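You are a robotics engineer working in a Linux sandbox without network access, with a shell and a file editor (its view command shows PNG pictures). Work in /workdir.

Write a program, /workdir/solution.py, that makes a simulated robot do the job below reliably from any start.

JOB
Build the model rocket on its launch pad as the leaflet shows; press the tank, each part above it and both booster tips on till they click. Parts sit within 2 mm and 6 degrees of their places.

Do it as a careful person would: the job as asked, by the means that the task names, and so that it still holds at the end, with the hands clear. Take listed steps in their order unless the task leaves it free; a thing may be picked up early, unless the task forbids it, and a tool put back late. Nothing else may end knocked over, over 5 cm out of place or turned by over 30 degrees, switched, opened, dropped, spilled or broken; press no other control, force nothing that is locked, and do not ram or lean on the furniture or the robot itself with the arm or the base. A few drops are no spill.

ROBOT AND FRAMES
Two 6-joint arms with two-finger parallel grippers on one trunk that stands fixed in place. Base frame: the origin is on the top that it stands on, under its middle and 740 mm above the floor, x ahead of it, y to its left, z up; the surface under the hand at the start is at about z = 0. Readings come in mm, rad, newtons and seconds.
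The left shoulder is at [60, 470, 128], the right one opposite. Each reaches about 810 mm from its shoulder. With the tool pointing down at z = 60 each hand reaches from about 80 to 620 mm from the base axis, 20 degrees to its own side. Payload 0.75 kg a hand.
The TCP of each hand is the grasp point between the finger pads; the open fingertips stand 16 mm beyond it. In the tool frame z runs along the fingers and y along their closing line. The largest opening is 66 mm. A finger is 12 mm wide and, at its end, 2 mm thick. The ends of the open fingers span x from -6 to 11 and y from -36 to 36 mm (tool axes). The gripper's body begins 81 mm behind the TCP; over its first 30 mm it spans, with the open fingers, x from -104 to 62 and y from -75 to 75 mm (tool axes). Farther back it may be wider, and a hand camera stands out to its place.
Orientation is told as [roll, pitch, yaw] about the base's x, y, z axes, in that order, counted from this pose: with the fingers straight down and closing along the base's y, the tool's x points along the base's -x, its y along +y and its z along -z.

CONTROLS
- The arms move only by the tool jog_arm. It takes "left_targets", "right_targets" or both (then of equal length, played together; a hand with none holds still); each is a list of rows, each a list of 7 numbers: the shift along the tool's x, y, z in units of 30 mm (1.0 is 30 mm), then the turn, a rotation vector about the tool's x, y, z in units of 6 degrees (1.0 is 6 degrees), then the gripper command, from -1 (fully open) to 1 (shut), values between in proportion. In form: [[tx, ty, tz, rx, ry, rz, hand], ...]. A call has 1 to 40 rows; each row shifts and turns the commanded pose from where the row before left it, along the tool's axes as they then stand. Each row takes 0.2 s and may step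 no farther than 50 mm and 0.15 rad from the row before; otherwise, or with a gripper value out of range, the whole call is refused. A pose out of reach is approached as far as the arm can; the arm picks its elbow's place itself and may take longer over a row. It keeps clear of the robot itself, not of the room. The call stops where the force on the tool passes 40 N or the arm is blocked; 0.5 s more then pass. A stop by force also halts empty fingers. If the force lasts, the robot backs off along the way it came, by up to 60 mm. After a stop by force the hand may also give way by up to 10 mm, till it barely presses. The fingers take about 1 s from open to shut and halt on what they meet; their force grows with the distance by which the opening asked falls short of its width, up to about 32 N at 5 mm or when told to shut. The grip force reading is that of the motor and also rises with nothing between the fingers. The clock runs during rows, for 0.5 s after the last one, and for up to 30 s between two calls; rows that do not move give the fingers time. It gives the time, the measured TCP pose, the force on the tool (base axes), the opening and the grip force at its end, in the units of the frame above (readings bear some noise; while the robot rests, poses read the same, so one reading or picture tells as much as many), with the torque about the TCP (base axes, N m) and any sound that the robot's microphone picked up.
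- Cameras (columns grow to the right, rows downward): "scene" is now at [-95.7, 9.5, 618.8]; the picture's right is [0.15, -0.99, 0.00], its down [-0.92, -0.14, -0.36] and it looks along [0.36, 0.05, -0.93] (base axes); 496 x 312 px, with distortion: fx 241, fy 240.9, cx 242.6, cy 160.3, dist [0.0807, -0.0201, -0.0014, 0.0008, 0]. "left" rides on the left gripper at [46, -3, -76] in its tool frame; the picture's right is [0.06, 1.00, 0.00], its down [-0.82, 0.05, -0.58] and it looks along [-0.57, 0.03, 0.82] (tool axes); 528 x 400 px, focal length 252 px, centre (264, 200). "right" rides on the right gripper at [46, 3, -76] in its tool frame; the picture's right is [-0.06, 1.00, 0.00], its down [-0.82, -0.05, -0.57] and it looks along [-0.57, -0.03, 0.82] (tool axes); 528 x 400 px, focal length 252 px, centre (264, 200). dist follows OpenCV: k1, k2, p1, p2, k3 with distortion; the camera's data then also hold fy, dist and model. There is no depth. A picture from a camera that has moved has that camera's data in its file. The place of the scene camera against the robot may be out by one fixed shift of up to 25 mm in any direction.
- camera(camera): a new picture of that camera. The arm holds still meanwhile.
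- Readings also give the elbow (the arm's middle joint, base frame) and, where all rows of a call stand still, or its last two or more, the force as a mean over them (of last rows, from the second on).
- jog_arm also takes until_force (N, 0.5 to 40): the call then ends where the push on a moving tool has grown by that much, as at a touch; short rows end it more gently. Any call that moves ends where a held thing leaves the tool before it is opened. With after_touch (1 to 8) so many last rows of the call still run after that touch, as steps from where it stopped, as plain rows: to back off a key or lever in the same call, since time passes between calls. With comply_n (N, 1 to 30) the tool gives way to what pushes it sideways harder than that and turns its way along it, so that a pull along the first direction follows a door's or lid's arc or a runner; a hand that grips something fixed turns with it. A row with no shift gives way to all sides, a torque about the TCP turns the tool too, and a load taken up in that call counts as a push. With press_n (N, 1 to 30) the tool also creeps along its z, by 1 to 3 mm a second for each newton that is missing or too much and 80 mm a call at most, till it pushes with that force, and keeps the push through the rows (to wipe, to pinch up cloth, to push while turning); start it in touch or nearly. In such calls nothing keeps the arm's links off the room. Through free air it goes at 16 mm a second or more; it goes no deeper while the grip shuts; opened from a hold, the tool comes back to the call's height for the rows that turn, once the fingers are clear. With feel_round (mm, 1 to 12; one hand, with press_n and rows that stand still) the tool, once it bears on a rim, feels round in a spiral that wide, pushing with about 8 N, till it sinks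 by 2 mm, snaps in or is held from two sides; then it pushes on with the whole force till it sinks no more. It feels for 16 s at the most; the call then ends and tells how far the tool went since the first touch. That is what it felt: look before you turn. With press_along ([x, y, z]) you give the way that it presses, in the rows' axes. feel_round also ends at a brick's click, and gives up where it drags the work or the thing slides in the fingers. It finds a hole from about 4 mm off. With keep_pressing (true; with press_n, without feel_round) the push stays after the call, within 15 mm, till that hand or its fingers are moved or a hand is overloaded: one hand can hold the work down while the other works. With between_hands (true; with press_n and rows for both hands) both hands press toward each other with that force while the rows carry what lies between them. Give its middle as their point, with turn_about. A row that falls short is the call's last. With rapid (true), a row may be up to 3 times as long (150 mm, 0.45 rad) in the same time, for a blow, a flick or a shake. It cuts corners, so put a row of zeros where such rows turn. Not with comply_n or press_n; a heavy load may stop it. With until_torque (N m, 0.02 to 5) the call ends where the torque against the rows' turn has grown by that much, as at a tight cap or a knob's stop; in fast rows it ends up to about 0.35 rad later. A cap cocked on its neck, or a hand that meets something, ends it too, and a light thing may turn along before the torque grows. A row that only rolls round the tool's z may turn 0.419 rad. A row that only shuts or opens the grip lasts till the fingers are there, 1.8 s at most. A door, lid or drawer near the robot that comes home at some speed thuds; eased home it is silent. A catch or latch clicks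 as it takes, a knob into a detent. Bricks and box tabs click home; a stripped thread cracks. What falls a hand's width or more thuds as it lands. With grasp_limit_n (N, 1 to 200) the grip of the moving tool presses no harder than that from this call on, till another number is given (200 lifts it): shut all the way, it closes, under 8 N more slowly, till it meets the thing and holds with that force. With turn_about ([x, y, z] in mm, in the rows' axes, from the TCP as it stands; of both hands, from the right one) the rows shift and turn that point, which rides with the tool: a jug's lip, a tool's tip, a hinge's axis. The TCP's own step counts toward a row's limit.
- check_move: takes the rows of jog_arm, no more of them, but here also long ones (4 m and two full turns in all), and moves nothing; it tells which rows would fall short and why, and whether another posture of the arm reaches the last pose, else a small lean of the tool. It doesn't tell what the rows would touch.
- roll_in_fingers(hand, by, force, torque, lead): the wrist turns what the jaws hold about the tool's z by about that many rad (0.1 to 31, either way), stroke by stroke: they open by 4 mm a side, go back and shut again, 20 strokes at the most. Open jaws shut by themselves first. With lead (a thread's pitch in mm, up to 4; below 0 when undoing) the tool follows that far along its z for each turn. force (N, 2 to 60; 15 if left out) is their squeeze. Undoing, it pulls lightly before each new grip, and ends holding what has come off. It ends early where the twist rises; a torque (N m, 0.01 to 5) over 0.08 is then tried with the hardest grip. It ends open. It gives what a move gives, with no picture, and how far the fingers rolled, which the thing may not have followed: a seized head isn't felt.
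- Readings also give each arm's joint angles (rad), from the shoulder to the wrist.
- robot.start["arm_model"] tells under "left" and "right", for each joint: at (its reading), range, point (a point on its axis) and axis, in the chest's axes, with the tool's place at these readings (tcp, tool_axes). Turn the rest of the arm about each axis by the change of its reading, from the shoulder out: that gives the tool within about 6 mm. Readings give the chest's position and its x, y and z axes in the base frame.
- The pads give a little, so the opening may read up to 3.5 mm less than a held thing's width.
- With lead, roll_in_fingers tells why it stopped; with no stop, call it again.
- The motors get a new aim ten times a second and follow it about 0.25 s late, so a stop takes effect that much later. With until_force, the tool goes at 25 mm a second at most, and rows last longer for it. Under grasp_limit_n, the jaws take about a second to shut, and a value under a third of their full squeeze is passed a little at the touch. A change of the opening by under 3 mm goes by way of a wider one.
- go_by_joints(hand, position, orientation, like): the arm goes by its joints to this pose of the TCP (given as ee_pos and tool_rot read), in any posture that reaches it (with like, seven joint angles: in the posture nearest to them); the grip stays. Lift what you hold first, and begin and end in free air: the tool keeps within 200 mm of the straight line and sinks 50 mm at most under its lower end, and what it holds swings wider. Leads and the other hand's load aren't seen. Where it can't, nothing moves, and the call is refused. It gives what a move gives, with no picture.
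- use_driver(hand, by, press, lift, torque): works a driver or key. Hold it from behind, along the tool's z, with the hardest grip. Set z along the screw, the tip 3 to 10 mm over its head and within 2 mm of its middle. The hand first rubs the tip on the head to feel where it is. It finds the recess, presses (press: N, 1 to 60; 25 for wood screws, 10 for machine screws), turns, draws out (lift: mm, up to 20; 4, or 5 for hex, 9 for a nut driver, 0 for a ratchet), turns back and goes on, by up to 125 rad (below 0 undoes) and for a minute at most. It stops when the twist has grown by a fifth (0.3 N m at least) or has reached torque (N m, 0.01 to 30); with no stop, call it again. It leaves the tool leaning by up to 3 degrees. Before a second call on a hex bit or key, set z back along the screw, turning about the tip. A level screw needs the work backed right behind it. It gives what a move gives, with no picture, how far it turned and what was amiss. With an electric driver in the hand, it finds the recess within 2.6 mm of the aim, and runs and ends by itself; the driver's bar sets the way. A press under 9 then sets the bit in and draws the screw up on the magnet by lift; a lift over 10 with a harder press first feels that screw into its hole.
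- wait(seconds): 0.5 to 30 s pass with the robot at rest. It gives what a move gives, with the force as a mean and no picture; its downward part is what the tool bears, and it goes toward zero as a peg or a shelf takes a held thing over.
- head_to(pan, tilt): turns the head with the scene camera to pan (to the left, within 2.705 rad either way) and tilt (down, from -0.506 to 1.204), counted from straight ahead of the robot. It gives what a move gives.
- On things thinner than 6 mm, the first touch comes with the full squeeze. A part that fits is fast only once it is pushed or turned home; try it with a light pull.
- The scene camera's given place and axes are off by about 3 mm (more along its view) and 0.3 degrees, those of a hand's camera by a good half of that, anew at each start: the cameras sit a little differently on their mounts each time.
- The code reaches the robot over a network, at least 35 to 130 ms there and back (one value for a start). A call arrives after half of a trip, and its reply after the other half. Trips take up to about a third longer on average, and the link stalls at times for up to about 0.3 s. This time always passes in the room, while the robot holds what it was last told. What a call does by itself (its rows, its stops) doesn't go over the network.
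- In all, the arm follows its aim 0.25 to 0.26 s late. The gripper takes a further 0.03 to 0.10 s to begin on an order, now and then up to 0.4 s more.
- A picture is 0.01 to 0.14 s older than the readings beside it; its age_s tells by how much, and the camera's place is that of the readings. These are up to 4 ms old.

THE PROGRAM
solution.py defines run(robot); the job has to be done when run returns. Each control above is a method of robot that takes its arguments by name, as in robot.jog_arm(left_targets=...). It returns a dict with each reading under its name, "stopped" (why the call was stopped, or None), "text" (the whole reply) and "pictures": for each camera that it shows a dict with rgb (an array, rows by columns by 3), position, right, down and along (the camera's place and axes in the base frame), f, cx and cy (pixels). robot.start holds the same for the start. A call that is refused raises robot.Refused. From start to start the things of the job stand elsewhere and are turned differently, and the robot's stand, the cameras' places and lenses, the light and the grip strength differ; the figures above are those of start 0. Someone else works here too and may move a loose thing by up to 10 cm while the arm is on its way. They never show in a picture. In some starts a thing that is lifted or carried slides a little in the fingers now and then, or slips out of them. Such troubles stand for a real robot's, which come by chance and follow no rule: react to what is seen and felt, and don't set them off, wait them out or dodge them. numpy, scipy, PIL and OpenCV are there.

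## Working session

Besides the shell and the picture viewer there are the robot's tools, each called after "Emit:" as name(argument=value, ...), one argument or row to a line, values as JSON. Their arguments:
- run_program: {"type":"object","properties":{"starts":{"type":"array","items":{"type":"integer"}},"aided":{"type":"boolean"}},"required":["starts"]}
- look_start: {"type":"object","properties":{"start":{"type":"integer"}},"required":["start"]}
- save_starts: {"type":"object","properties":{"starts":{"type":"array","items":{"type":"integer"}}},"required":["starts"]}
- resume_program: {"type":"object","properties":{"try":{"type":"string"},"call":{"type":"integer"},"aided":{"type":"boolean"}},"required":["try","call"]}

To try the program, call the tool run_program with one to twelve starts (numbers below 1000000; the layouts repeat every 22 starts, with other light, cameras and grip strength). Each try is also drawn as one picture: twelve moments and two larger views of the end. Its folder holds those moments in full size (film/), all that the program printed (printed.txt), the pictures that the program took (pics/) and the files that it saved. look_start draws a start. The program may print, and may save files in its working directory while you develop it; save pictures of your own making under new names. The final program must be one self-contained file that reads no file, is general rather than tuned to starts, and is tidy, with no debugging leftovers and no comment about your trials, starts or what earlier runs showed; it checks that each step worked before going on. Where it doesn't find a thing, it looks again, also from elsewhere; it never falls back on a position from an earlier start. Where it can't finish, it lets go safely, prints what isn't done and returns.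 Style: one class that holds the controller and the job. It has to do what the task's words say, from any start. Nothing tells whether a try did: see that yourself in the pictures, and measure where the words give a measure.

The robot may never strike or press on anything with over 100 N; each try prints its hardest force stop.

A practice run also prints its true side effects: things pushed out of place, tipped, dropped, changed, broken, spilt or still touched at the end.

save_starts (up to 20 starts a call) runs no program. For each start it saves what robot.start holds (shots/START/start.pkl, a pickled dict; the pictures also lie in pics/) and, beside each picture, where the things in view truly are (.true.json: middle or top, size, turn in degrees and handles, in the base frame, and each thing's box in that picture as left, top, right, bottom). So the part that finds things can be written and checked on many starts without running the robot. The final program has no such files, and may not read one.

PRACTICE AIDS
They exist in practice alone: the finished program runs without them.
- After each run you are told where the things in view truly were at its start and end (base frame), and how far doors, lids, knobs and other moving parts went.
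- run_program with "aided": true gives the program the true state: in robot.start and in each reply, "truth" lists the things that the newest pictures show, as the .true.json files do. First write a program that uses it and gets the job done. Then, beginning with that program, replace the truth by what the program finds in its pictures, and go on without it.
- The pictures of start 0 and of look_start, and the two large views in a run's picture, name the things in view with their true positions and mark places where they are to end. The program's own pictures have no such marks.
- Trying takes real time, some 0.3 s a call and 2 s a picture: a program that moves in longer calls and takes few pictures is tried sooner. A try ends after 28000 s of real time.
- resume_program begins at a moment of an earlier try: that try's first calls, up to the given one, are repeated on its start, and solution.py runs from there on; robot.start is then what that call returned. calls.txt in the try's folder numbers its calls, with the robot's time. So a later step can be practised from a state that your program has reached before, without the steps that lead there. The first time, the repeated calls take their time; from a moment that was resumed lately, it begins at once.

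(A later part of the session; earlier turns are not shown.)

Emit:
run_program(
  starts=[9003,43,150,151,152,153,154,155,156,157,158,160],
)

```text
start 9003: the program ran to its end; ended at 711 s after 612 calls; force stops 0; side effects: none; picture: runs/037_start9003/film.png
truly, at the start (base frame, mm): launch pad middle [226.0, -30.0, 18.0], turned 27.0 degrees; tail section middle [30.0, -172.0, 36.0], turned -34.0 degrees; fin middle [138.0, 258.0, 32.0], turned -6.0 degrees; fin middle [133.0, 212.0, 32.0], turned -6.0 degrees; fin middle [128.0, 166.0, 32.0], turned -6.0 degrees; fin middle [123.0, 121.0, 32.0], turned -6.0 degrees; booster middle [316.0, 122.0, 48.0], turned -123.0 degrees; booster middle [44.0, 79.0, 48.0], turned 114.0 degrees; fuel tank middle [183.0, -354.0, 34.0], turned 81.0 degrees; booster tip middle [299.0, 346.0, 15.0], turned -35.0 degrees; booster tip middle [160.0, 371.0, 15.0], turned 153.0 degrees; stage adapter middle [341.0, -341.0, 16.0], turned 45.0 degrees; upper stage middle [298.0, -205.0, 25.0], turned 121.0 degrees; nose cone middle [51.0, -263.0, 24.0], turned 176.0 degrees; leaflet middle [483.0, 42.0, 133.0], turned -94.0 degrees; booster stand middle [244.0, 245.0, 18.0], turned -90.0 degrees
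truly, at the end (base frame, mm): launch pad middle [225.0, -31.0, 18.0], turned 27.0 degrees; tail section middle [226.0, -31.0, 52.0], turned 27.0 degrees; fin middle [186.0, -17.0, 49.0], turned 161.0 degrees; fin middle [266.0, -44.0, 49.0], turned -18.0 degrees; fin middle [239.0, 9.0, 49.0], turned 72.0 degrees; fin middle [213.0, -71.0, 49.0], turned -108.0 degrees; booster middle [190.0, -50.0, 78.0], turned -131.0 degrees; fuel tank middle [226.0, -31.0, 110.0], turned 27.0 degrees; booster tip middle [262.0, -13.0, 133.0], turned -149.0 degrees; booster tip middle [190.0, -50.0, 133.0], turned 37.0 degrees; stage adapter middle [226.0, -31.0, 150.0], turned -175.0 degrees; upper stage middle [226.0, -31.0, 181.0], turned 135.0 degrees; nose cone middle [226.0, -31.0, 220.0], turned 157.0 degrees; booster stand middle [244.0, 245.0, 18.0], turned -90.0 degrees; fin rack middle [129.0, 197.0, 8.0], turned -96.0 degrees
Setback: the fin needs another grip to reach its seat.
The rocket is built.

start 43: the program ran to its end; ended at 675 s after 584 calls; force stops 0; side effects: none; picture: runs/037_start43/film.png
truly, at the start (base frame, mm): launch pad middle [167.0, -35.0, 18.0], turned -87.0 degrees; tail section middle [135.0, -234.0, 36.0], turned 43.0 degrees; fin middle [62.0, 274.0, 32.0], turned -14.0 degrees; fin middle [51.0, 229.0, 32.0], turned -14.0 degrees; fin middle [40.0, 185.0, 32.0], turned -14.0 degrees; fin middle [28.0, 140.0, 32.0], turned -14.0 degrees; booster middle [278.0, 63.0, 48.0], turned 109.0 degrees; booster middle [193.0, 74.0, 48.0], turned -26.0 degrees; fuel tank middle [255.0, -240.0, 34.0], turned 73.0 degrees; booster tip middle [315.0, 153.0, 15.0], turned 50.0 degrees; booster tip middle [343.0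, 43.0, 15.0], turned -141.0 degrees; stage adapter middle [18.0, -135.0, 16.0], turned -118.0 degrees; upper stage middle [266.0, -347.0, 25.0], turned 104.0 degrees; nose cone middle [30.0, -332.0, 24.0], turned -43.0 degrees; leaflet middle [488.0, -84.0, 133.0], turned -86.0 degrees; booster stand middle [244.0, 245.0, 18.0], turned -90.0 degrees
truly, at the end (base frame, mm): launch pad middle [167.0, -35.0, 18.0], turned -87.0 degrees; tail section middle [167.0, -35.0, 52.0], turned 93.0 degrees; fin middle [135.0, -8.0, 49.0], turned 138.0 degrees; fin middle [195.0, -4.0, 49.0], turned 48.0 degrees; fin middle [198.0, -63.0, 49.0], turned -42.0 degrees; fin middle [139.0, -67.0, 49.0], turned -132.0 degrees; booster middle [169.0, -76.0, 78.0], turned 121.0 degrees; booster middle [164.0, 5.0, 78.0], turned -2.0 degrees; fuel tank middle [167.0, -35.0, 110.0], turned 93.0 degrees; booster tip middle [164.0, 5.0, 133.0], turned 16.0 degrees; booster tip middle [169.0, -75.0, 134.0], turned -97.0 degrees; stage adapter middle [167.0, -36.0, 150.0], turned -115.0 degrees; upper stage middle [167.0, -36.0, 181.0], turned 157.0 degrees; nose cone middle [167.0, -36.0, 220.0], turned -28.0 degrees; booster stand middle [244.0, 245.0, 18.0], turned -90.0 degrees; fin rack middle [45.0, 212.0, 8.0], turned -105.0 degrees
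Setback: the nose is not where it was.
The rocket is built.

start 150: the program ran to its end; ended at 659 s after 556 calls; force stops 0; side effects: none; picture: runs/037_start150/film.png
truly, at the start (base frame, mm): launch pad middle [146.0, 1.0, 18.0], turned -89.0 degrees; tail section middle [213.0, -214.0, 36.0], turned -138.0 degrees; fin middle [85.0, 268.0, 32.0], turned 13.0 degrees; fin middle [95.0, 224.0, 32.0], turned 13.0 degrees; fin middle [106.0, 179.0, 32.0], turned 13.0 degrees; fin middle [116.0, 134.0, 32.0], turned 13.0 degrees; booster middle [317.0, 172.0, 48.0], turned 89.0 degrees; booster middle [185.0, 215.0, 48.0], turned 90.0 degrees; fuel tank middle [301.0, 64.0, 34.0], turned 61.0 degrees; booster tip middle [293.0, -153.0, 15.0], turned -118.0 degrees; booster tip middle [348.0, 237.0, 15.0], turned -83.0 degrees; stage adapter middle [48.0, -242.0, 16.0], turned 166.0 degrees; upper stage middle [166.0, -352.0, 25.0], turned 68.0 degrees; nose cone middle [302.0, -264.0, 24.0], turned -113.0 degrees; leaflet middle [500.0, 61.0, 133.0], turned -90.0 degrees; booster stand middle [244.0, 245.0, 18.0], turned -90.0 degrees
truly, at the end (base frame, mm): launch pad middle [146.0, 2.0, 18.0], turned -89.0 degrees; tail section middle [147.0, 1.0, 52.0], turned -90.0 degrees; fin middle [116.0, 31.0, 49.0], turned 136.0 degrees; fin middle [117.0, -29.0, 49.0], turned -135.0 degrees; fin middle [176.0, 31.0, 49.0], turned 45.0 degrees; booster middle [147.0, -39.0, 78.0], turned 37.0 degrees; booster middle [146.0, 42.0, 78.0], turned 57.0 degrees; fuel tank middle [147.0, 1.0, 110.0], turned 91.0 degrees; booster tip middle [147.0, -39.0, 133.0], turned -89.0 degrees; booster tip middle [146.0, 41.0, 133.0], turned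 -142.0 degrees; stage adapter middle [147.0, 1.0, 150.0], turned -147.0 degrees; upper stage middle [147.0, 1.0, 181.0], turned 11.0 degrees; nose cone middle [147.0, 1.0, 220.0], turned -82.0 degrees; booster stand middle [244.0, 245.0, 18.0], turned -90.0 degrees; fin rack middle [98.0, 208.0, 8.0], turned -76.0 degrees
The rocket is built.

start 151: the program ran to its end; ended at 672 s after 580 calls; force stops 0; side effects: none; picture: runs/037_start151/film.png
truly, at the start (base frame, mm): launch pad middle [173.0, -17.0, 18.0], turned -81.0 degrees; tail section middle [306.0, -287.0, 36.0], turned -164.0 degrees; fin middle [56.0, 249.0, 32.0], turned -2.0 degrees; fin middle [54.0, 203.0, 32.0], turned -2.0 degrees; fin middle [52.0, 157.0, 32.0], turned -2.0 degrees; fin middle [50.0, 111.0, 32.0], turned -2.0 degrees; booster middle [120.0, 315.0, 48.0], turned 115.0 degrees; booster middle [345.0, 313.0, 48.0], turned -130.0 degrees; fuel tank middle [21.0, -298.0, 34.0], turned -148.0 degrees; booster tip middle [212.0, -235.0, 15.0], turned 143.0 degrees; booster tip middle [305.0, 132.0, 15.0], turned 81.0 degrees; stage adapter middle [314.0, -19.0, 16.0], turned 56.0 degrees; upper stage middle [270.0, -136.0, 25.0], turned -91.0 degrees; nose cone middle [257.0, -416.0, 24.0], turned -134.0 degrees; leaflet middle [485.0, 10.0, 133.0], turned -94.0 degrees; booster stand middle [244.0, 245.0, 18.0], turned -90.0 degrees
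truly, at the end (base frame, mm): launch pad middle [172.0, -18.0, 18.0], turned -81.0 degrees; tail section middle [172.0, -18.0, 52.0], turned -81.0 degrees; fin middle [206.0, -42.0, 49.0], turned -36.0 degrees; fin middle [148.0, -52.0, 49.0], turned -126.0 degrees; fin middle [138.0, 7.0, 49.0], turned 144.0 degrees; booster middle [165.0, 22.0, 78.0], turned 107.0 degrees; booster middle [179.0, -57.0, 78.0], turned -180.0 degrees; fuel tank middle [172.0, -18.0, 110.0], turned 100.0 degrees; booster tip middle [179.0, -57.0, 133.0], turned -178.0 degrees; booster tip middle [165.0, 21.0, 133.0], turned 58.0 degrees; stage adapter middle [172.0, -18.0, 150.0], turned 141.0 degrees; upper stage middle [172.0, -18.0, 181.0], turned -64.0 degrees; nose cone middle [172.0, -18.0, 220.0], turned -64.0 degrees; booster stand middle [244.0, 245.0, 18.0], turned -90.0 degrees; fin rack middle [52.0, 187.0, 8.0], turned -92.0 degrees
Setback: the adapter is not where it was.
The rocket is built.

start 152: the program ran to its end; ended at 695 s after 567 calls; force stops 0; side effects: none; picture: runs/037_start152/film.png
truly, at the start (base frame, mm): launch pad middle [163.0, -10.0, 18.0], turned -94.0 degrees; tail section middle [116.0, -153.0, 36.0], turned -91.0 degrees; fin middle [163.0, 292.0, 32.0], turned 0.0 degrees; fin middle [163.0, 246.0, 32.0], turned 0.0 degrees; fin middle [164.0, 200.0, 32.0], turned 0.0 degrees; fin middle [164.0, 154.0, 32.0], turned 0.0 degrees; booster middle [323.0, 344.0, 48.0], turned -89.0 degrees; booster middle [23.0, 75.0, 48.0], turned -78.0 degrees; fuel tank middle [203.0, -395.0, 34.0], turned -27.0 degrees; booster tip middle [283.0, -20.0, 15.0], turned 160.0 degrees; booster tip middle [281.0, 48.0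, 15.0], turned 1.0 degrees; stage adapter middle [165.0, -286.0, 16.0], turned -42.0 degrees; upper stage middle [314.0, -422.0, 25.0], turned -45.0 degrees; nose cone middle [279.0, -187.0, 24.0], turned 60.0 degrees; leaflet middle [484.0, -83.0, 133.0], turned -85.0 degrees; booster stand middle [244.0, 245.0, 18.0], turned -90.0 degrees
truly, at the end (base frame, mm): launch pad middle [163.0, -11.0, 18.0], turned -94.0 degrees; tail section middle [163.0, -11.0, 52.0], turned -94.0 degrees; fin middle [131.0, -39.0, 49.0], turned -139.0 degrees; fin middle [134.0, 20.0, 49.0], turned 131.0 degrees; booster middle [165.0, 29.0, 78.0], turned -154.0 degrees; booster middle [160.0, -51.0, 78.0], turned -80.0 degrees; fuel tank middle [163.0, -11.0, 110.0], turned -93.0 degrees; booster tip middle [160.0, -51.0, 133.0], turned 132.0 degrees; booster tip middle [165.0, 29.0, 133.0], turned -45.0 degrees; stage adapter middle [163.0, -11.0, 150.0], turned 10.0 degrees; upper stage middle [163.0, -11.0, 181.0], turned 12.0 degrees; nose cone middle [163.0, -11.0, 220.0], turned 57.0 degrees; booster stand middle [244.0, 245.0, 18.0], turned -90.0 degrees; fin rack middle [162.0, 231.0, 8.0], turned -90.0 degrees
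Setback: the adapter is not where it was.
The rocket is built.

start 153: the program ran to its end; ended at 726 s after 576 calls; force stops 0; side effects: none; picture: runs/037_start153/film.png
truly, at the start (base frame, mm): launch pad middle [167.0, -35.0, 18.0], turned -87.0 degrees; tail section middle [135.0, -234.0, 36.0], turned 43.0 degrees; fin middle [62.0, 274.0, 32.0], turned -14.0 degrees; fin middle [51.0, 229.0, 32.0], turned -14.0 degrees; fin middle [40.0, 185.0, 32.0], turned -14.0 degrees; fin middle [28.0, 140.0, 32.0], turned -14.0 degrees; booster middle [278.0, 63.0, 48.0], turned 109.0 degrees; booster middle [193.0, 74.0, 48.0], turned -26.0 degrees; fuel tank middle [255.0, -240.0, 34.0], turned 73.0 degrees; booster tip middle [315.0, 153.0, 15.0], turned 50.0 degrees; booster tip middle [343.0, 43.0, 15.0], turned -141.0 degrees; stage adapter middle [18.0, -135.0, 16.0], turned -118.0 degrees; upper stage middle [266.0, -347.0, 25.0], turned 104.0 degrees; nose cone middle [30.0, -332.0, 24.0], turned -43.0 degrees; leaflet middle [488.0, -84.0, 133.0], turned -86.0 degrees; booster stand middle [244.0, 245.0, 18.0], turned -90.0 degrees
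truly, at the end (base frame, mm): launch pad middle [167.0, -35.0, 18.0], turned -87.0 degrees; tail section middle [166.0, -35.0, 52.0], turned 93.0 degrees; fin middle [194.0, -4.0, 49.0], turned 48.0 degrees; fin middle [135.0, -7.0, 49.0], turned 138.0 degrees; fin middle [138.0, -66.0, 49.0], turned -132.0 degrees; booster middle [168.0, -76.0, 78.0], turned 107.0 degrees; booster middle [164.0, 5.0, 78.0], turned -16.0 degrees; fuel tank middle [166.0, -35.0, 110.0], turned 93.0 degrees; booster tip middle [164.0, 5.0, 133.0], turned -8.0 degrees; booster tip middle [169.0, -75.0, 134.0], turned -120.0 degrees; stage adapter middle [166.0, -35.0, 150.0], turned -52.0 degrees; upper stage middle [166.0, -35.0, 181.0], turned 151.0 degrees; nose cone middle [166.0, -35.0, 220.0], turned 36.0 degrees; booster stand middle [244.0, 245.0, 18.0], turned -90.0 degrees; fin rack middle [47.0, 218.0, 8.0], turned -104.0 degrees
The rocket is built.

start 154: the program ran to its end; ended at 723 s after 570 calls; force stops 0; side effects: none; picture: runs/037_start154/film.png
truly, at the start (base frame, mm): launch pad middle [139.0, -16.0, 18.0], turned -91.0 degrees; tail section middle [155.0, -255.0, 36.0], turned -50.0 degrees; fin middle [77.0, 248.0, 32.0], turned -1.0 degrees; fin middle [76.0, 202.0, 32.0], turned -1.0 degrees; fin middle [76.0, 156.0, 32.0], turned -1.0 degrees; fin middle [75.0, 110.0, 32.0], turned -1.0 degrees; booster middle [252.0, 135.0, 48.0], turned 26.0 degrees; booster middle [-43.0, 296.0, 48.0], turned -6.0 degrees; fuel tank middle [27.0, -206.0, 34.0], turned -91.0 degrees; booster tip middle [317.0, 248.0, 15.0], turned -132.0 degrees; booster tip middle [318.0, 155.0, 15.0], turned -142.0 degrees; stage adapter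 middle [305.0, -47.0, 16.0], turned -56.0 degrees; upper stage middle [243.0, -130.0, 25.0], turned 90.0 degrees; nose cone middle [167.0, -378.0, 24.0], turned 14.0 degrees; leaflet middle [489.0, 84.0, 133.0], turned -91.0 degrees; booster stand middle [244.0, 245.0, 18.0], turned -90.0 degrees
truly, at the end (base frame, mm): launch pad middle [138.0, -15.0, 18.0], turned -91.0 degrees; tail section middle [138.0, -15.0, 52.0], turned -92.0 degrees; fin middle [167.0, -46.0, 49.0], turned -47.0 degrees; fin middle [110.0, 15.0, 49.0], turned 133.0 degrees; fin middle [108.0, -44.0, 49.0], turned -137.0 degrees; booster middle [137.0, -56.0, 78.0], turned -7.0 degrees; booster middle [140.0, 25.0, 78.0], turned 13.0 degrees; fuel tank middle [138.0, -15.0, 110.0], turned -92.0 degrees; booster tip middle [137.0, -56.0, 134.0], turned 168.0 degrees; booster tip middle [140.0, 25.0, 133.0], turned 157.0 degrees; stage adapter middle [138.0, -15.0, 150.0], turned -7.0 degrees; upper stage middle [138.0, -15.0, 181.0], turned 120.0 degrees; nose cone middle [138.0, -15.0, 220.0], turned -49.0 degrees; booster stand middle [244.0, 245.0, 18.0], turned -90.0 degrees; fin rack middle [75.0, 190.0, 8.0], turned -92.0 degrees
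The rocket is built.

start 155: the program ran to its end; ended at 804 s after 727 calls; force stops 0; side effects: none; picture: runs/037_start155/film.png
truly, at the start (base frame, mm): launch pad middle [156.0, 17.0, 18.0], turned -93.0 degrees; tail section middle [15.0, -143.0, 36.0], turned 9.0 degrees; fin middle [140.0, 329.0, 32.0], turned 2.0 degrees; fin middle [141.0, 283.0, 32.0], turned 2.0 degrees; fin middle [143.0, 237.0, 32.0], turned 2.0 degrees; fin middle [144.0, 191.0, 32.0], turned 2.0 degrees; booster middle [305.0, -47.0, 48.0], turned 129.0 degrees; booster middle [319.0, 42.0, 48.0], turned -60.0 degrees; fuel tank middle [155.0, -143.0, 34.0], turned 51.0 degrees; booster tip middle [248.0, 129.0, 15.0], turned -23.0 degrees; booster tip middle [8.0, 199.0, 15.0], turned 144.0 degrees; stage adapter middle [22.0, -290.0, 16.0], turned 90.0 degrees; upper stage middle [270.0, -221.0, 25.0], turned 9.0 degrees; nose cone middle [144.0, -311.0, 24.0], turned -69.0 degrees; leaflet middle [487.0, 3.0, 133.0], turned -84.0 degrees; booster stand middle [244.0, 295.0, 18.0], turned -90.0 degrees
truly, at the end (base frame, mm): launch pad middle [156.0, 16.0, 18.0], turned -92.0 degrees; tail section middle [156.0, 16.0, 52.0], turned -93.0 degrees; fin middle [187.0, 44.0, 49.0], turned 42.0 degrees; fin middle [127.0, 47.0, 49.0], turned 132.0 degrees; fin middle [124.0, -12.0, 49.0], turned -138.0 degrees; booster middle [154.0, -24.0, 78.0], turned 143.0 degrees; booster middle [157.0, 56.0, 78.0], turned -72.0 degrees; fuel tank middle [156.0, 16.0, 110.0], turned -92.0 degrees; booster tip middle [154.0, -24.0, 133.0], turned -19.0 degrees; booster tip middle [157.0, 56.0, 134.0], turned 175.0 degrees; stage adapter middle [156.0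, 16.0, 150.0], turned 95.0 degrees; upper stage middle [156.0, 16.0, 181.0], turned 50.0 degrees; nose cone middle [156.0, 16.0, 220.0], turned 90.0 degrees; booster stand middle [244.0, 295.0, 18.0], turned -90.0 degrees; fin rack middle [140.0, 266.0, 8.0], turned -88.0 degrees
Setback: the tip does not go on.
Setback: the adapter is not where it was.
The rocket is built.

start 156: the program ran to its end; ended at 663 s after 575 calls; force stops 0; side effects: none; picture: runs/037_start156/film.png
truly, at the start (base frame, mm): launch pad middle [174.0, -51.0, 18.0], turned -96.0 degrees; tail section middle [313.0, -161.0, 36.0], turned -151.0 degrees; fin middle [103.0, 220.0, 32.0], turned 1.0 degrees; fin middle [104.0, 174.0, 32.0], turned 1.0 degrees; fin middle [105.0, 128.0, 32.0], turned 1.0 degrees; fin middle [106.0, 82.0, 32.0], turned 1.0 degrees; booster middle [3.0, 189.0, 48.0], turned 84.0 degrees; booster middle [288.0, 99.0, 48.0], turned 73.0 degrees; fuel tank middle [161.0, -220.0, 34.0], turned -65.0 degrees; booster tip middle [176.0, 199.0, 15.0], turned 76.0 degrees; booster tip middle [158.0, 362.0, 15.0], turned -159.0 degrees; stage adapter middle [307.0, -244.0, 16.0], turned -173.0 degrees; upper stage middle [313.0, -57.0, 25.0], turned 0.0 degrees; nose cone middle [271.0, -381.0, 24.0], turned 174.0 degrees; leaflet middle [469.0, 26.0, 133.0], turned -92.0 degrees; booster stand middle [244.0, 245.0, 18.0], turned -90.0 degrees
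truly, at the end (base frame, mm): launch pad middle [173.0, -54.0, 18.0], turned -96.0 degrees; tail section middle [173.0, -54.0, 52.0], turned -96.0 degrees; fin middle [140.0, -80.0, 49.0], turned -141.0 degrees; fin middle [147.0, -21.0, 49.0], turned 129.0 degrees; booster middle [178.0, -14.0, 78.0], turned 109.0 degrees; booster middle [169.0, -94.0, 78.0], turned 93.0 degrees; fuel tank middle [173.0, -54.0, 110.0], turned -96.0 degrees; booster tip middle [178.0, -14.0, 133.0], turned 55.0 degrees; booster tip middle [169.0, -94.0, 133.0], turned 11.0 degrees; stage adapter middle [173.0, -54.0, 150.0], turned -178.0 degrees; upper stage middle [173.0, -54.0, 181.0], turned 11.0 degrees; nose cone middle [173.0, -54.0, 220.0], turned -73.0 degrees; booster stand middle [244.0, 245.0, 18.0], turned -90.0 degrees; fin rack middle [103.0, 157.0, 8.0], turned -88.0 degrees
The rocket is built.

start 157: the program ran to its end; ended at 673 s after 568 calls; force stops 0; side effects: none; picture: runs/037_start157/film.png
truly, at the start (base frame, mm): launch pad middle [136.0, 3.0, 18.0], turned -90.0 degrees; tail section middle [31.0, -194.0, 36.0], turned -108.0 degrees; fin middle [161.0, 312.0, 32.0], turned -2.0 degrees; fin middle [159.0, 266.0, 32.0], turned -2.0 degrees; fin middle [158.0, 220.0, 32.0], turned -2.0 degrees; fin middle [156.0, 174.0, 32.0], turned -2.0 degrees; booster middle [59.0, 159.0, 48.0], turned 90.0 degrees; booster middle [255.0, -21.0, 48.0], turned -71.0 degrees; fuel tank middle [198.0, -342.0, 34.0], turned 118.0 degrees; booster tip middle [315.0, 212.0, 15.0], turned 104.0 degrees; booster tip middle [316.0, 44.0, 15.0], turned -7.0 degrees; stage adapter middle [244.0, -188.0, 16.0], turned 143.0 degrees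; upper stage middle [297.0, -337.0, 25.0], turned -32.0 degrees; nose cone middle [7.0, -264.0, 24.0], turned 92.0 degrees; leaflet middle [506.0, -12.0, 133.0], turned -91.0 degrees; booster stand middle [244.0, 245.0, 18.0], turned -90.0 degrees
truly, at the end (base frame, mm): launch pad middle [136.0, 3.0, 18.0], turned -90.0 degrees; tail section middle [136.0, 2.0, 52.0], turned -90.0 degrees; fin middle [105.0, 32.0, 49.0], turned 136.0 degrees; fin middle [106.0, -28.0, 49.0], turned -134.0 degrees; booster middle [136.0, 42.0, 78.0], turned 78.0 degrees; booster middle [135.0, -38.0, 78.0], turned -46.0 degrees; fuel tank middle [136.0, 2.0, 110.0], turned 90.0 degrees; booster tip middle [135.0, -38.0, 133.0], turned 43.0 degrees; booster tip middle [136.0, 42.0, 133.0], turned -51.0 degrees; stage adapter middle [136.0, 2.0, 150.0], turned 125.0 degrees; upper stage middle [136.0, 2.0, 181.0], turned 11.0 degrees; nose cone middle [136.0, 2.0, 220.0], turned 30.0 degrees; booster stand middle [244.0, 245.0, 18.0], turned -90.0 degrees; fin rack middle [157.0, 250.0, 8.0], turned -92.0 degrees
The rocket is built.

start 158: the program ran to its end; ended at 687 s after 580 calls; force stops 0; side effects: none; picture: runs/037_start158/film.png
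truly, at the start (base frame, mm): launch pad middle [149.0, 23.0, 18.0], turned -94.0 degrees; tail section middle [-41.0, -156.0, 36.0], turned -94.0 degrees; fin middle [41.0, 311.0, 32.0], turned 6.0 degrees; fin middle [46.0, 265.0, 32.0], turned 6.0 degrees; fin middle [51.0, 220.0, 32.0], turned 6.0 degrees; fin middle [56.0, 174.0, 32.0], turned 6.0 degrees; booster middle [244.0, 161.0, 48.0], turned 45.0 degrees; booster middle [300.0, 17.0, 48.0], turned 102.0 degrees; fuel tank middle [-11.0, -332.0, 34.0], turned 147.0 degrees; booster tip middle [302.0, -38.0, 15.0], turned 139.0 degrees; booster tip middle [304.0, 257.0, 15.0], turned -170.0 degrees; stage adapter middle [141.0, -120.0, 16.0], turned -106.0 degrees; upper stage middle [392.0, -252.0, 25.0], turned -53.0 degrees; nose cone middle [106.0, -202.0, 24.0], turned -129.0 degrees; leaflet middle [447.0, 65.0, 133.0], turned -91.0 degrees; booster stand middle [194.0, 295.0, 18.0], turned -90.0 degrees
truly, at the end (base frame, mm): launch pad middle [149.0, 23.0, 18.0], turned -95.0 degrees; tail section middle [149.0, 22.0, 52.0], turned -95.0 degrees; fin middle [181.0, 50.0, 49.0], turned 40.0 degrees; fin middle [122.0, 54.0, 49.0], turned 130.0 degrees; fin middle [117.0, -5.0, 49.0], turned -140.0 degrees; fin middle [176.0, -10.0, 49.0], turned -50.0 degrees; booster middle [152.0, 63.0, 78.0], turned -8.0 degrees; booster middle [146.0, -18.0, 78.0], turned 66.0 degrees; fuel tank middle [149.0, 22.0, 110.0], turned -94.0 degrees; booster tip middle [146.0, -18.0, 133.0], turned 105.0 degrees; booster tip middle [152.0, 63.0, 133.0], turned 124.0 degrees; stage adapter middle [149.0, 22.0, 150.0], turned 58.0 degrees; upper stage middle [149.0, 22.0, 181.0], turned -12.0 degrees;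 nose cone middle [149.0, 22.0, 220.0], turned -102.0 degrees; booster stand middle [194.0, 295.0, 18.0], turned -90.0 degrees; fin rack middle [48.0, 252.0, 8.0], turned -84.0 degrees
The rocket is built.

start 160: the program ran to its end; ended at 697 s after 638 calls; force stops 0; side effects: none; picture: runs/037_start160/film.png
truly, at the start (base frame, mm): launch pad middle [148.0, -90.0, 18.0], turned -98.0 degrees; tail section middle [-81.0, -295.0, 36.0], turned -87.0 degrees; fin middle [65.0, 230.0, 32.0], turned -2.0 degrees; fin middle [63.0, 184.0, 32.0], turned -2.0 degrees; fin middle [62.0, 138.0, 32.0], turned -2.0 degrees; fin middle [60.0, 92.0, 32.0], turned -2.0 degrees; booster middle [280.0, 72.0, 48.0], turned -117.0 degrees; booster middle [377.0, 188.0, 48.0], turned 85.0 degrees; fuel tank middle [-46.0, -162.0, 34.0], turned -63.0 degrees; booster tip middle [299.0, -178.0, 15.0], turned 164.0 degrees; booster tip middle [147.0, 64.0, 15.0], turned -91.0 degrees; stage adapter middle [139.0, -241.0, 16.0], turned -165.0 degrees; upper stage middle [324.0, -423.0, 25.0], turned 177.0 degrees; nose cone middle [245.0, -395.0, 24.0], turned -10.0 degrees; leaflet middle [439.0, -125.0, 133.0], turned -92.0 degrees; booster stand middle [194.0, 195.0, 18.0], turned -90.0 degrees
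truly, at the end (base frame, mm): launch pad middle [147.0, -92.0, 18.0], turned -98.0 degrees; tail section middle [147.0, -92.0, 52.0], turned -98.0 degrees; fin middle [114.0, -118.0, 49.0], turned -143.0 degrees; fin middle [181.0, -67.0, 49.0], turned 37.0 degrees; fin middle [121.0, -59.0, 49.0], turned 127.0 degrees; booster middle [142.0, -132.0, 78.0], turned -81.0 degrees; booster middle [153.0, -52.0, 78.0], turned 65.0 degrees; fuel tank middle [147.0, -92.0, 110.0], turned -98.0 degrees; booster tip middle [142.0, -132.0, 134.0], turned 175.0 degrees; booster tip middle [153.0, -53.0, 134.0], turned -102.0 degrees; stage adapter middle [147.0, -92.0, 150.0], turned -172.0 degrees; upper stage middle [147.0, -93.0, 181.0], turned -113.0 degrees; nose cone middle [147.0, -93.0, 220.0], turned 43.0 degrees; booster stand middle [194.0, 195.0, 18.0], turned -90.0 degrees; leaflet middle [439.0, -125.0, 133.0], turned -92.0 degrees
Setback: the fin needs another grip to reach its seat.
The rocket is built.
```

```bash
cd /workdir; cat dev/sum.sh; bash dev/sum.sh 037; python dev/t_table.py 037 | tail -40
```

```text
for r in /workdir/runs/$1*; do echo ${r##*/} snaps $(grep -c "heard: snap" $r/trace.txt) pops $(grep -c "heard: pop" $r/trace.txt) thud $(grep -c thud $r/trace.txt) enters $(grep -c " enter" $r/trace.txt) cling $(grep -c "clings.*True" $r/trace.txt) $(grep -E "(click|slide) .*False" $r/trace.txt | sed 's/^\[\([0-9]*\) t[0-9]*\] */\1 /' | tr '\n' ';'); done
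037_start150 snaps 6 pops 0 thud 0 enters 13 cling 0
037_start151 snaps 6 pops 0 thud 0 enters 13 cling 0
037_start152 snaps 6 pops 0 thud 0 enters 13 cling 0
037_start153 snaps 6 pops 0 thud 0 enters 13 cling 0
037_start154 snaps 6 pops 0 thud 0 enters 13 cling 0
037_start155 snaps 6 pops 0 thud 0 enters 19 cling 0 393 click tip False 6.0;412 click tip False 6.4;431 click tip False 6.2;449 click tip False 6.4;467 click tip False 7.1;484 click tip False 7.6;579 click tip False 3.4;
037_start156 snaps 6 pops 0 thud 0 enters 13 cling 0
037_start157 snaps 6 pops 0 thud 0 enters 13 cling 0
037_start158 snaps 6 pops 0 thud 0 enters 13 cling 0
037_start160 snaps 6 pops 0 thud 0 enters 13 cling 0
037_start43 snaps 6 pops 0 thud 0 enters 13 cling 0
037_start9003 snaps 6 pops 0 thud 0 enters 14 cling 0 247 slide fin False 54.5;
159
17.8 037_start153 544 nose [22.5, -329.1, 15.3] [ 3.9  3.  17.8 -2.7 -0.9] 21.7
10.0 037_start153 456 adapter [18.6, -132.7, 14.4] [ 3.1  4.6  3.7  4.2 10. ] 23.0
8.2 /037_start43 463 adapter [9.6, -132.8, 14.3] [2.8 3.8 3.4 7.4 8.2] 22.9
7.7 037_start157 31 tail [30.6, -189.1, 45.5] [3.9 4.7 4.1 4.4 7.7] 50.7
7.3 037_start153 244 tank [255.6, -236.8, 39.1] [3.3 3.3 2.1 4.  7.3] 46.7
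7.3 037_start155 370 tip [257.5, 126.9, 13.3] [3.4 3.1 3.7 6.9 7.3] 23.9
7.2 037_start151 413 tip [220.5, -238.8, 18.8] [3.6 4.8 1.6 3.5 7.2] 22.0
7.1 037_start151 367 tip [318.4, 131.1, 14.2] [ 3.9 -0.2  3.7  7.1  7.1] 22.6
7.0 037_start153 413 tip [345.6, 43.8, 17.9] [3.1 3.8 3.5 7.  5.8] 24.6
6.9 037_start160 518 adapter [140.7, -237.8, 16.3] [4.4 4.1 4.2 6.8 6.9] 23.2
6.8 037_start155 555 tip [14.0, 193.9, 13.2] [3.7 3.1 4.4 6.4 6.8] 23.9
6.8 037_start156 373 tip [179.2, 194.3, 15.1] [4.6 3.4 3.6 3.4 6.8] 23.1
6.7 037_start152 32 tail [117.2, -147.7, 45.1] [3.4 3.6 0.3 4.8 6.7] 49.9
6.5 037_start160 31 tail [-84.7, -292.5, 42.4] [4.  3.8 3.8 3.7 6.5] 51.4
6.2 37_start9003 157 fin [132.6, 213.6, 45.4] [4.  3.8 3.9 4.5 6.2] 47.1
6.1 037_start152 540 nose [282.4, -183.4, 17.4] [3.8 3.9 4.  3.9 6.1] 25.4
6.1 037_start155 327 booster [322.4, 37.7, 78.3] [4.2 3.8 3.7 3.8 6.1] 93.8
6.0 037_start151 506 upper stage [278.7, -139.6, 27.4] [2.9 3.5 3.3 3.5 6. ] 31.0
5.9 037_start153 202 fin [67.7, 277.2, 38.7] [3.7 4.8 4.  5.2 5.9] 48.8
5.9 037_start154 31 tail [154.2, -254.4, 47.0] [3.8 4.1 4.3 3.  5.9] 50.7
5.9 037_start160 126 fin [75.0, 184.3, 43.0] [ 1.1 -3.9 -3.8  3.1  5.9] 47.1
5.8 037_start154 537 nose [172.7, -373.6, 19.1] [2.7 3.1 2.5 5.3 5.8] 21.5
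[4.3 6.1 7.  9. ]
309 [-3.4 -3.1  3.4  4.3  4.9  5.2]
```

```bash
cd /workdir; grep -nE "^\[(3[6-9][0-9]|4[0-9][0-9]|5[0-9][0-9]) " runs/037_start155/trace.txt | cut -c1-190 | head -150; ls runs/037_start155 runs/037_start155/pics | head -30
```

```text
239:[361 t427]   locate l tip True [251.9 127.4  15. ] tilt 0 az 0 yaw -0 moved 2.9 inn [ 0.6 -2.9  0.2 -0.   0.  -0. ] 0.80/38/1.00 best 0.80 0.1s
240:[365 t430]   locate l tip True [251.7 127.8  15. ] tilt 0 az -0 yaw 0 moved 0.5 inn [-0.1  0.7  0.5 -0.  -0.   0. ] 0.87/39/1.00 best 0.87 0.1s
241:[366 t431]   settle 2.5 1 [ 0.8 -0.4  0.6] bias [-2.  1. -0.  1.  3.  1.]
242:[367 t433]   settle 1.5 1 [0.7 0.2 0.8] bias [-3.  1.  1.  3. -1. -2.]
243:[368 t433]   locate l tip True [251.8 127.9  15. ] tilt 0 az -0 yaw 0 moved 0.1 inn [ 0.2  0.4 -0.1  0.   0.  -0.1] 0.85/39/1.00 best 0.85 0.1s
244:[369 t434]   settle 1.5 1 [1.1 0.  1.4] bias [-4.  2.  3.  0. -3. -0.]
245:[375 t439]   grip tip True w 25.4 hold [1.2 0.1 1.4] axis [-0.2  0.4] chg [ 0.6 -0.1  0.4] [-0.2  0.1 -0. ] 0.89/24/1.00 0.89/24/1.00
246:[375 t439]   locate l pad True [158.4  14.6  71.6] tilt 0 az -0 yaw -92 moved 0.1 inn [ 0.6  0.6  0.1  0.1 -0.3  0.2] 0.74/437/0.94 best 0.74 0.2s
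247:[377 t443]   settle 1.5 1 [-0.6 -0.3  1. ] bias [ 0.  0.  1.  1. -1.  2.]
248:[378 t443]   grip tip True w 25.4 hold [1.4 0.2 1.1] axis [-0.2  0.6] chg [ 0.1  0.1 -0.3] [ 0.1 -0.  -0. ] 0.82/22/1.00 0.82/22/1.00
249:[378 t443]   locate l pad True [158.4  14.6  71.5] tilt 0 az -0 yaw -92 moved 0.0 inn [-0.2  0.  -0.6  0.1 -0.1 -0. ] 0.80/393/0.97 best 0.80 0.2s
250:[378 t443]  enter tip [0. 0. 0.]
251:[379 t444]   settle 1.5 1 [ 1.  -0.7  0.1] bias [-0. -0.  2. -0.  0.  2.]
252:[382 t447]   settle 0.8 3 [-0.6 -0.3 -0.2] bias [-0. -1.  2.  0. -0.  0.]
253:[383 t448]   ins tip 0 [0.2 1.  8.9] [ 0.1 -0.2 -0.1] [-0.2, 1.8, 1.9]
254:[384 t449]   ins tip 0 [-0.3  0.3  8.2] [-0. -0.  0.] [-1.3, 7.5, -1.3]
255:[385 t450]   ins tip 0 [ 0.1 -1.4  8.4] [-0.4 -0.1  0.1] [0.2, 0.1, 4.4]
256:[386 t451]   ins tip 0 [-0.2 -0.   7.3] [-0.  -0.   0.1] [-0.6, -1.4, 3.8]
257:[387 t452]   ins tip 0 [ 0.1 -0.2  6.4] [-0.2 -0.   0.1] [0.1, -3.8, 6.7]
258:[388 t452]   ins tip 6 [-0.1  0.2  6.3] [-0.  -0.   0.1] [0.6, -1.1, 3.2]
259:[389 t454]   ins tip 10 [0.  0.3 6.3] [-0.  -0.   0.1] [1.3, -5.5, 8.5]
260:[390 t454]   ins tip 14 [-0.2  0.3  6.1] [-0.  -0.   0.1] [1.2, -0.7, 10.6]
261:[391 t455]   ins tip 18 [-0.9  0.9  5.7] [-0.   0.4  0.2] [-0.7, 3.5, 13.7]
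262:[392 t456]   ins tip 23 [-1.1  1.3  5.7] [0.1 0.5 0. ] [-1.8, 3.9, 17.6]
263:[393 t457]   ins tip 0 [-1.9  2.5  6. ] [0.4 0.5 0. ] [-0.1, -1.3, 0.4]
264:[393 t457]  click tip False 6.0
265:[394 t457]   grip tip True w 25.4 hold [1.4 0.1 1.1] axis [-0.2  0.4] chg [ 0.  -0.1 -0. ] [-0.2  0.   0. ] 0.86/23/1.00 0.79/22/1.00
266:[394 t457]   ins tip 0 [-2.   2.5  6. ] [0.4 0.4 0. ] [-0.1, -1.3, 0.4]
267:[397 t460]   settle 1.5 1 [ 0.1 -0.1  0.3] bias [ 1.  0.  0. -2. -0. -0.]
268:[398 t460]   grip tip True w 25.4 hold [1.4 0.2 1. ] axis [-0.2  0.7] chg [ 0.   0.  -0.1] [ 0.2 -0.  -0. ] 0.80/22/1.00 0.80/23/1.00
269:[398 t460]   locate l pad True [158.5  14.7  71.5] tilt 0 az -0 yaw -91 moved 0.1 inn [ 0.3  0.1 -0.3  0.  -0.1  0.1] 0.80/389/0.98 best 0.80 0.2s
270:[398 t460]  enter tip [0. 0. 0.]
271:[399 t462]   settle 1.5 1 [ 0.1  0.4 -0.3] bias [ 0.  2. -3. -2.  3.  1.]
272:[401 t463]   settle 0.8 2 [0.3 0.6 0.1] bias [-2.  3. -6. -2.  2.  2.]
273:[402 t464]   ins tip 0 [ 0.5 -1.4 10.3] [-0.4  0.1  0.2] [0.6, -0.3, 3.1]
274:[403 t465]   ins tip 0 [-0.6  0.7  8.8] [ 0.2 -0.1 -0. ] [1.7, -1.5, 3.6]
275:[404 t466]   ins tip 0 [-0.9 -0.2  7.5] [ 0.1 -0.1 -0.4] [-0.2, -1.9, 3.3]
276:[405 t467]   ins tip 0 [-0.8 -0.4  6.5] [-0.  -0.1 -0.1] [2.3, -5.3, 7.3]
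277:[406 t468]   ins tip 0 [-0.8 -0.6  6.4] [-0.1 -0.   0. ] [0.0, -3.5, 8.9]
278:[407 t469]   ins tip 6 [-1.  -0.5  6.4] [-0.1  0.   0. ] [0.4, -2.5, 5.2]
279:[408 t470]   ins tip 10 [-1.  -0.4  6.4] [-0.1  0.   0. ] [1.0, -3.9, 8.6]
280:[409 t471]   ins tip 14 [-1.1 -0.   6.2] [0.  0.3 0.2] [-0.2, -4.5, 12.0]
281:[410 t472]   ins tip 18 [-1.4  0.2  5.9] [-0.1  0.4  0.2] [0.7, -6.4, 15.9]
282:[411 t473]   ins tip 23 [-1.4  0.4  5.8] [-0.1  0.4  0.2] [0.8, -1.5, 18.4]
283:[412 t474]   ins tip 0 [-2.2  0.5  6.4] [-0.2  0.6  0.3] [0.1, -3.1, 1.1]
284:[412 t474]  click tip False 6.4
285:[413 t474]   grip tip True w 25.4 hold [1.4 0.1 1.2] axis [-0.2  0.4] chg [-0.  -0.1  0.1] [-0.3 -0.   0. ] 0.83/23/1.00 0.80/23/1.00
286:[413 t474]   ins tip 0 [-2.2  0.5  6.3] [-0.2  0.3  0.3] [0.1, -3.1, 1.1]
287:[416 t477]   settle 1.5 1 [ 0.1 -0.   0.3] bias [ 1.  1. -0. -2.  0.  0.]
288:[417 t477]   grip tip True w 25.4 hold [1.4 0.2 1.2] axis [-0.2  0.5] chg [-0.  0.  0.] [ 0.1  0.  -0. ] 0.81/22/1.00 0.80/24/1.00
289:[417 t477]   locate l pad True [158.5  14.6  71.5] tilt 0 az -0 yaw -91 moved 0.0 inn [-0.   0.1 -0.7  0.1 -0.   0.9] 0.80/397/0.97 best 0.80 0.2s
290:[417 t477]  enter tip [1.8 0.  0. ]
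291:[419 t479]   settle 1.5 2 [ 0.4  0.6 -0.4] bias [-1. -2.  1. -1.  1. -4.]
292:[421 t481]   settle 0.8 2 [-0.6  0.4 -0.3] bias [-0. -1. -2. -2. -1. -3.]
293:[422 t482]   ins tip 0 [ 1.  -1.2 11.2] [-0.5 -0.   0.1] [1.5, -12.0, 0.8]
294:[423 t483]   ins tip 0 [1.3 0.7 9.8] [0.  0.2 0. ] [-0.7, -1.3, 2.1]
295:[424 t484]   ins tip 0 [ 1.5 -0.   7.7] [0.2 0.2 0. ] [0.1, -2.4, 5.3]
296:[425 t485]   ins tip 0 [ 1.6 -0.   7.6] [0.2 0.2 0. ] [-0.1, -0.3, 5.1]
297:[426 t486]   ins tip 6 [1.5 0.2 7.2] [0.2 0.2 0. ] [0.9, -4.9, 6.5]
298:[427 t487]   ins tip 10 [1.5 0.4 6.6] [0.2 0.2 0. ] [1.4, -6.1, 9.4]
299:[428 t488]   ins tip 14 [1.5 0.8 6.3] [0.2 0.2 0. ] [-0.5, 2.7, 9.3]
300:[429 t489]   ins tip 18 [1.5 0.8 6.2] [0.2 0.2 0. ] [-0.7, 0.6, 13.5]
301:[430 t490]   ins tip 23 [1.4 0.7 6.1] [0.2 0.2 0.1] [0.6, -3.6, 19.6]
302:[431 t491]   ins tip 0 [1.2 0.7 6.2] [0.2 0.2 0. ] [-0.4, -1.5, -0.1]
303:[431 t491]  click tip False 6.2
304:[432 t491]   grip tip True w 25.3 hold [1.4 0.2 1.2] axis [-0.2  0.7] chg [ 0.  0. -0.] [ 0.1  0.  -0. ] 0.79/22/1.00 0.78/21/1.00
305:[432 t491]   ins tip 0 [1.3 0.8 6.3] [0.1 0.3 0. ] [-0.4, -1.5, -0.1]
306:[435 t494]   settle 1.5 1 [ 0.7 -0.6  0.6] bias [ 0. -2.  4. -2. -3.  2.]
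307:[436 t494]   grip tip True w 25.3 hold [1.4 0.2 1.1] axis [-0.3  0.5] chg [ 0. -0. -0.] [-0.2  0.1  0. ] 0.87/23/1.00 0.87/24/1.00
308:[436 t494]   locate l pad True [158.5  14.3  71.5] tilt 0 az -0 yaw -92 moved 0.3 inn [-0.1 -0.2 -0.4  0.1  0.1 -1.4] 0.77/378/0.98 best 0.77 0.1s
309:[436 t494]  enter tip [-1.8  0.   0. ]
310:[437 t495]   settle 1.5 1 [-1.3  0.   0.1] bias [ 2. -1.  1. -2. -0.  3.]
311:[439 t497]   settle 0.8 2 [-0.2 -0.5 -0.5] bias [ 0. -1. -1. -1. -1.  3.]
312:[440 t498]   ins tip 0 [-1.7 -0.7 10. ] [-0.1 -0.1  0.1] [1.8, -7.7, 2.2]
313:[441 t499]   ins tip 0 [-2.  -0.2  8. ] [-0.1 -0.  -0. ] [0.8, -3.8, 2.9]
314:[442 t500]   ins tip 0 [-1.9 -0.1  7.1] [-0.2 -0.  -0.3] [1.5, -3.2, 4.2]
315:[443 t500]   ins tip 0 [-0.9  0.1  6.7] [-0.1  0.  -0.3] [1.0, -1.6, 6.0]
316:[444 t501]   ins tip 6 [-1.   0.6  6.6] [ 0.1  0.  -0.3] [-1.2, 3.0, 1.9]
317:[445 t502]   ins tip 10 [-1.3  1.8  6.5] [ 0.3  0.1 -0.1] [-0.5, 2.9, 3.5]
318:[446 t503]   ins tip 14 [-1.4  1.4  6.3] [ 0.3  0.2 -0. ] [-0.9, 2.5, 8.7]
319:[447 t504]   ins tip 18 [-1.1  0.9  6.2] [0.1 0.2 0.1] [1.3, -1.4, 13.1]
320:[448 t505]   ins tip 23 [-1.2  1.1  6.1] [0.1 0.2 0.1] [1.4, -1.2, 17.0]
321:[449 t506]   ins tip 0 [-1.5  1.3  6.4] [0.2 0.2 0.1] [1.3, -2.7, -0.3]
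322:[449 t506]  click tip False 6.4
323:[450 t506]   grip tip True w 25.3 hold [1.5 0.1 0.6] axis [-0.7  0.4] chg [ 0.2 -0.  -0.6] [-0.1  0.5  0. ] 0.78/21/1.00 0.79/22/1.00
324:[450 t506]   ins tip 0 [-1.6  1.5  7. ] [0.7 0.3 0.1] [1.3, -2.7, -0.3]
325:[453 t509]   settle 1.5 1 [ 0.4 -0.7  0.7] bias [-1. -1.  2.  0. -1. -1.]
326:[454 t509]   grip tip True w 25.3 hold [1.5 0.2 0.5] axis [-0.8  0.5] chg [ 0.   0.  -0.1] [ 0.1  0.  -0. ] 0.83/23/1.00 0.87/25/1.00
327:[454 t509]   locate l pad True [158.6  14.3  71.5] tilt 0 az -0 yaw -90 moved 0.1 inn [-0.  -0.1  0.1 -0.1  0.1  2.1] 0.75/357/0.98 best 0.75 0.1s
328:[454 t509]  enter tip [0.  1.8 0. ]
329:[455 t510]   settle 1.5 1 [ 0.6 -0.1  1.9] bias [-1.  1.  3.  0. -1. -1.]
330:[458 t513]   settle 0.8 3 [ 0.  -0.8  1.5] bias [-1.  2.  1. -1. -1. -0.]
331:[459 t514]   ins tip 0 [-0.3  0.6  8.9] [-0.2 -0.  -0. ] [0.3, -0.7, 4.3]
332:[460 t515]   ins tip 0 [-0.5  1.5  8.2] [-0.  0. -0.] [0.6, -4.0, 1.7]
333:[461 t516]   ins tip 0 [-0.1  0.7  7.1] [-0.3 -0.1  0. ] [0.2, -3.6, 6.6]
334:[462 t517]   ins tip 0 [-0.1  0.9  7. ] [-0.2 -0.   0.1] [0.8, -6.9, 9.1]
335:[463 t518]   ins tip 0 [-0.1  1.   7. ] [-0.2 -0.   0.1] [-0.1, -2.2, 7.5]
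336:[464 t519]   ins tip 6 [-0.3  1.7  7.1] [-0.  0. -0.] [-0.2, -0.5, 4.3]
337:[465 t520]   ins tip 10 [-0.5  2.2  7.1] [0.1 0.1 0.1] [0.6, -1.3, 7.9]
338:[466 t521]   ins tip 14 [-1.1  2.2  7.1] [0.1 0.3 0. ] [-0.6, 0.9, 10.0]
339:[467 t522]   ins tip 0 [-1.7  3.8  7.1] [0.5 0.4 0.1] [-1.1, 3.5, -1.5]
340:[467 t522]  click tip False 7.1
341:[468 t522]   grip tip True w 25.3 hold [1.6 0.1 0.4] axis [-0.7  0.3] chg [ 0.  -0.  -0.1] [-0.1 -0.   0. ] 0.84/23/1.00 0.81/23/1.00
342:[468 t522]   ins tip 0 [-1.7  3.8  7.2] [0.5 0.3 0.1] [-1.1, 3.5, -1.5]
343:[471 t525]   settle 1.5 1 [-0.2 -0.8  1.2] bias [ 2.  1.  1. -2.  1.  2.]
344:[472 t525]   grip tip True w 25.3 hold [1.5 0.2 0.6] axis [-0.8  0.4] chg [-0.1  0.   0.2] [0. 0. 0.] 0.86/23/1.00 0.90/24/1.00
345:[472 t525]   locate l pad True [158.7  14.5  71.5] tilt 0 az -0 yaw -92 moved 0.2 inn [ 0.1  0.2 -0.2  0.1  0.1 -2.2] 0.80/403/0.98 best 0.80 0.1s
346:[472 t525]  enter tip [-0.  -1.8  0. ]
347:[473 t526]   settle 1.5 1 [0.3 0.2 0.3] bias [ 0. -0.  4. -0. -3.  1.]
348:[477 t530]   settle 0.8 4 [-0.1 -0.2  1. ] bias [-4.  3. -6.  0. -1.  1.]
349:[478 t531]   ins tip 0 [-0.5 -3.3 11.1] [-0.3 -0.1 -0.2] [0.6, -0.5, 3.6]
350:[479 t532]   ins tip 0 [-0.6 -2.4  9.9] [-0.1 -0.1 -0.2] [-0.3, 0.0, 3.7]
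351:[480 t533]   ins tip 0 [-0.4 -2.2  9.2] [ 0.1 -0.  -0.2] [0.9, -2.1, 8.2]
352:[481 t534]   ins tip 0 [-0.6 -1.7  7.9] [-0.1 -0.1 -0.2] [0.1, -3.5, 10.5]
353:[482 t535]   ins tip 6 [-1.2 -0.5  7.3] [ 0.3  0.1 -0.2] [-1.0, 6.3, 0.3]
354:[483 t536]   ins tip 10 [-1.1 -0.6  7.3] [ 0.3  0.2 -0.1] [0.0, 2.8, 7.8]
355:[484 t537]   ins tip 0 [-1.7  0.5  7.6] [ 0.6  0.3 -0.1] [-1.2, 6.3, -3.8]
356:[484 t537]  click tip False 7.6
357:[485 t537]   grip tip True w 25.3 hold [1.6 0.1 0.4] axis [-0.7  0.5] chg [ 0.1 -0.  -0.2] [ 0.1 -0.1 -0. ] 0.80/22/1.00 0.78/22/1.00
358:[485 t537]   ins tip 0 [-1.8  0.6  7.8] [ 0.4  0.4 -0. ] [-1.2, 6.3, -3.8]
359:[487 t538]  set_down tip
360:[488 t538]   grip tip True w 25.3 hold [1.6 0.2 0.4] axis [-0.7  0.6] chg [ 0.  0. -0.] [ 0.1  0.1 -0. ] 0.84/23/1.00 0.84/24/1.00
361:[488 t538]  landing tilt 0 lean 1
362:[493 t546]   settle 2 1 [0.3 0.2 0.3] bias [-1.  1. -1.  0.  1.  0.]
363:[499 t552] Setback: the tip does not go on.
364:[502 t557] plan tip right cost 0.3 at [289.  46.   0.] lean 10  0.8s
365:[505 t563]   locate r tip True [288.   43.2  15. ] tilt 0 az 0 yaw 0 moved 2.9 inn [-1.9 -3.1  0.2 -0.1 -0.   0. ] 0.85/42/1.00 best 0.85 0.1s
366:[509 t566]   locate r tip True [288.   43.2  15. ] tilt 0 az 0 yaw 0 moved 0.0 inn [ 0.1 -0.  -0.2 -0.  -0.   0. ] 0.90/40/1.00 best 0.90 0.1s
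367:[510 t567]   settle 2.5 1 [ 0.8 -0.   1. ] bias [ 0.  0.  1.  1. -1.  0.]
368:[511 t568]   settle 1.5 1 [ 0.4  0.4 -0.5] bias [ 1.  0.  1.  0.  2. -3.]
369:[512 t568]   locate r tip True [288.1  43.2  15. ] tilt 0 az 0 yaw 0 moved 0.0 inn [ 0.1 -0.2  0.2 -0.2  0.   0. ] 0.87/41/1.00 best 0.87 0.1s
370:[513 t570]   settle 1.5 1 [ 0.3 -0.4 -0.8] bias [ 1. -1.  0.  0.  2. -1.]
371:[519 t576]   grip tip True w 25.4 hold [-2.1 -1.1 -2.2] axis [-9.3 -0.2] chg [-0.4  0.1  0.5] [-0.1 -0.3  0.1] 0.83/21/0.99 0.85/20/1.00
372:[519 t576]   locate r pad True [158.2  14.6  71.5] tilt 0 az -0 yaw -92 moved 0.7 inn [-1.2 -0.1 -0.2  0.1  0.1 -0.3] 0.75/484/0.97 best 0.75 0.2s
373:[521 t579]   settle 1.5 1 [ 0.6 -0.1  0.4] bias [-0.  1. -0.  2.  0. -0.]
374:[522 t579]   grip tip True w 25.4 hold [-1.9 -1.1 -2.8] axis [-10.   -0.2] chg [ 0.3 -0.  -0.6] [ 0.   0.7 -0. ] 0.84/21/1.00 0.87/21/1.00
375:[522 t579]   locate r pad True [158.4  14.6  71.5] tilt 0 az -0 yaw -92 moved 0.2 inn [ 0.   0.1 -0.2  0.   0.3  0. ] 0.79/464/0.97 best 0.79 0.1s
376:[522 t579]  enter tip [0. 0. 0.]
377:[523 t580]   settle 1.5 1 [0.6 1.1 0.5] bias [ 2. -0.  3.  2.  0.  1.]
378:[525 t582]   settle 0.8 2 [-0.2 -0.3 -0.5] bias [-1.  0. -0.  3. -1. -5.]
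379:[526 t583]   ins tip 0 [ 0.7  0.7 10.3] [0.3 0.  0.3] [-0.9, 0.6, 3.8]
380:[527 t584]   ins tip 0 [ 0.3 -0.   9.5] [ 0.1  0.1 -0.2] [1.5, 0.5, 2.7]
381:[528 t585]   ins tip 0 [-0.4  0.2  7.5] [ 0.  -0.2  0.1] [0.4, 2.8, 3.8]
382:[529 t586]   ins tip 0 [-0.6  0.1  6. ] [0.  0.2 0. ] [-0.9, -4.5, 2.9]
383:[530 t587]   ins tip 6 [-0.6 -0.   5.9] [0.  0.2 0. ] [0.8, 3.4, 5.5]
384:[531 t588]   ins tip 10 [-1.4 -1.7  5.1] [-0.4  0.6  0. ] [-0.5, -1.4, 6.3]
385:[532 t589] ! jog_arm None ['heard: snap']
386:[532 t589]   ins tip 14 [-1.9 -3.8  0.7] [-1.4  0.8 -0. ] [0.7, -0.4, 7.0]
387:[534 t591]   ins tip 0 [-2.5 -4.3  1. ] [-1.5  1.  -0.1] [-1.1, -6.0, -3.4]
388:[534 t591]  click tip True 1.0
runs/037_start155:
calls.txt
film
film.png
log.pkl
pics
printed.txt
solution.py
state_108.pkl
state_145.pkl
state_188.pkl
state_227.pkl
state_271.pkl
state_3.pkl
state_312.pkl
state_355.pkl
state_499.pkl
state_540.pkl
state_55.pkl
state_594.pkl
state_604.pkl
state_645.pkl
state_684.pkl
trace.txt

runs/037_start155/pics:
000_left.json
000_left.png
000_right.json
000_right.png
```

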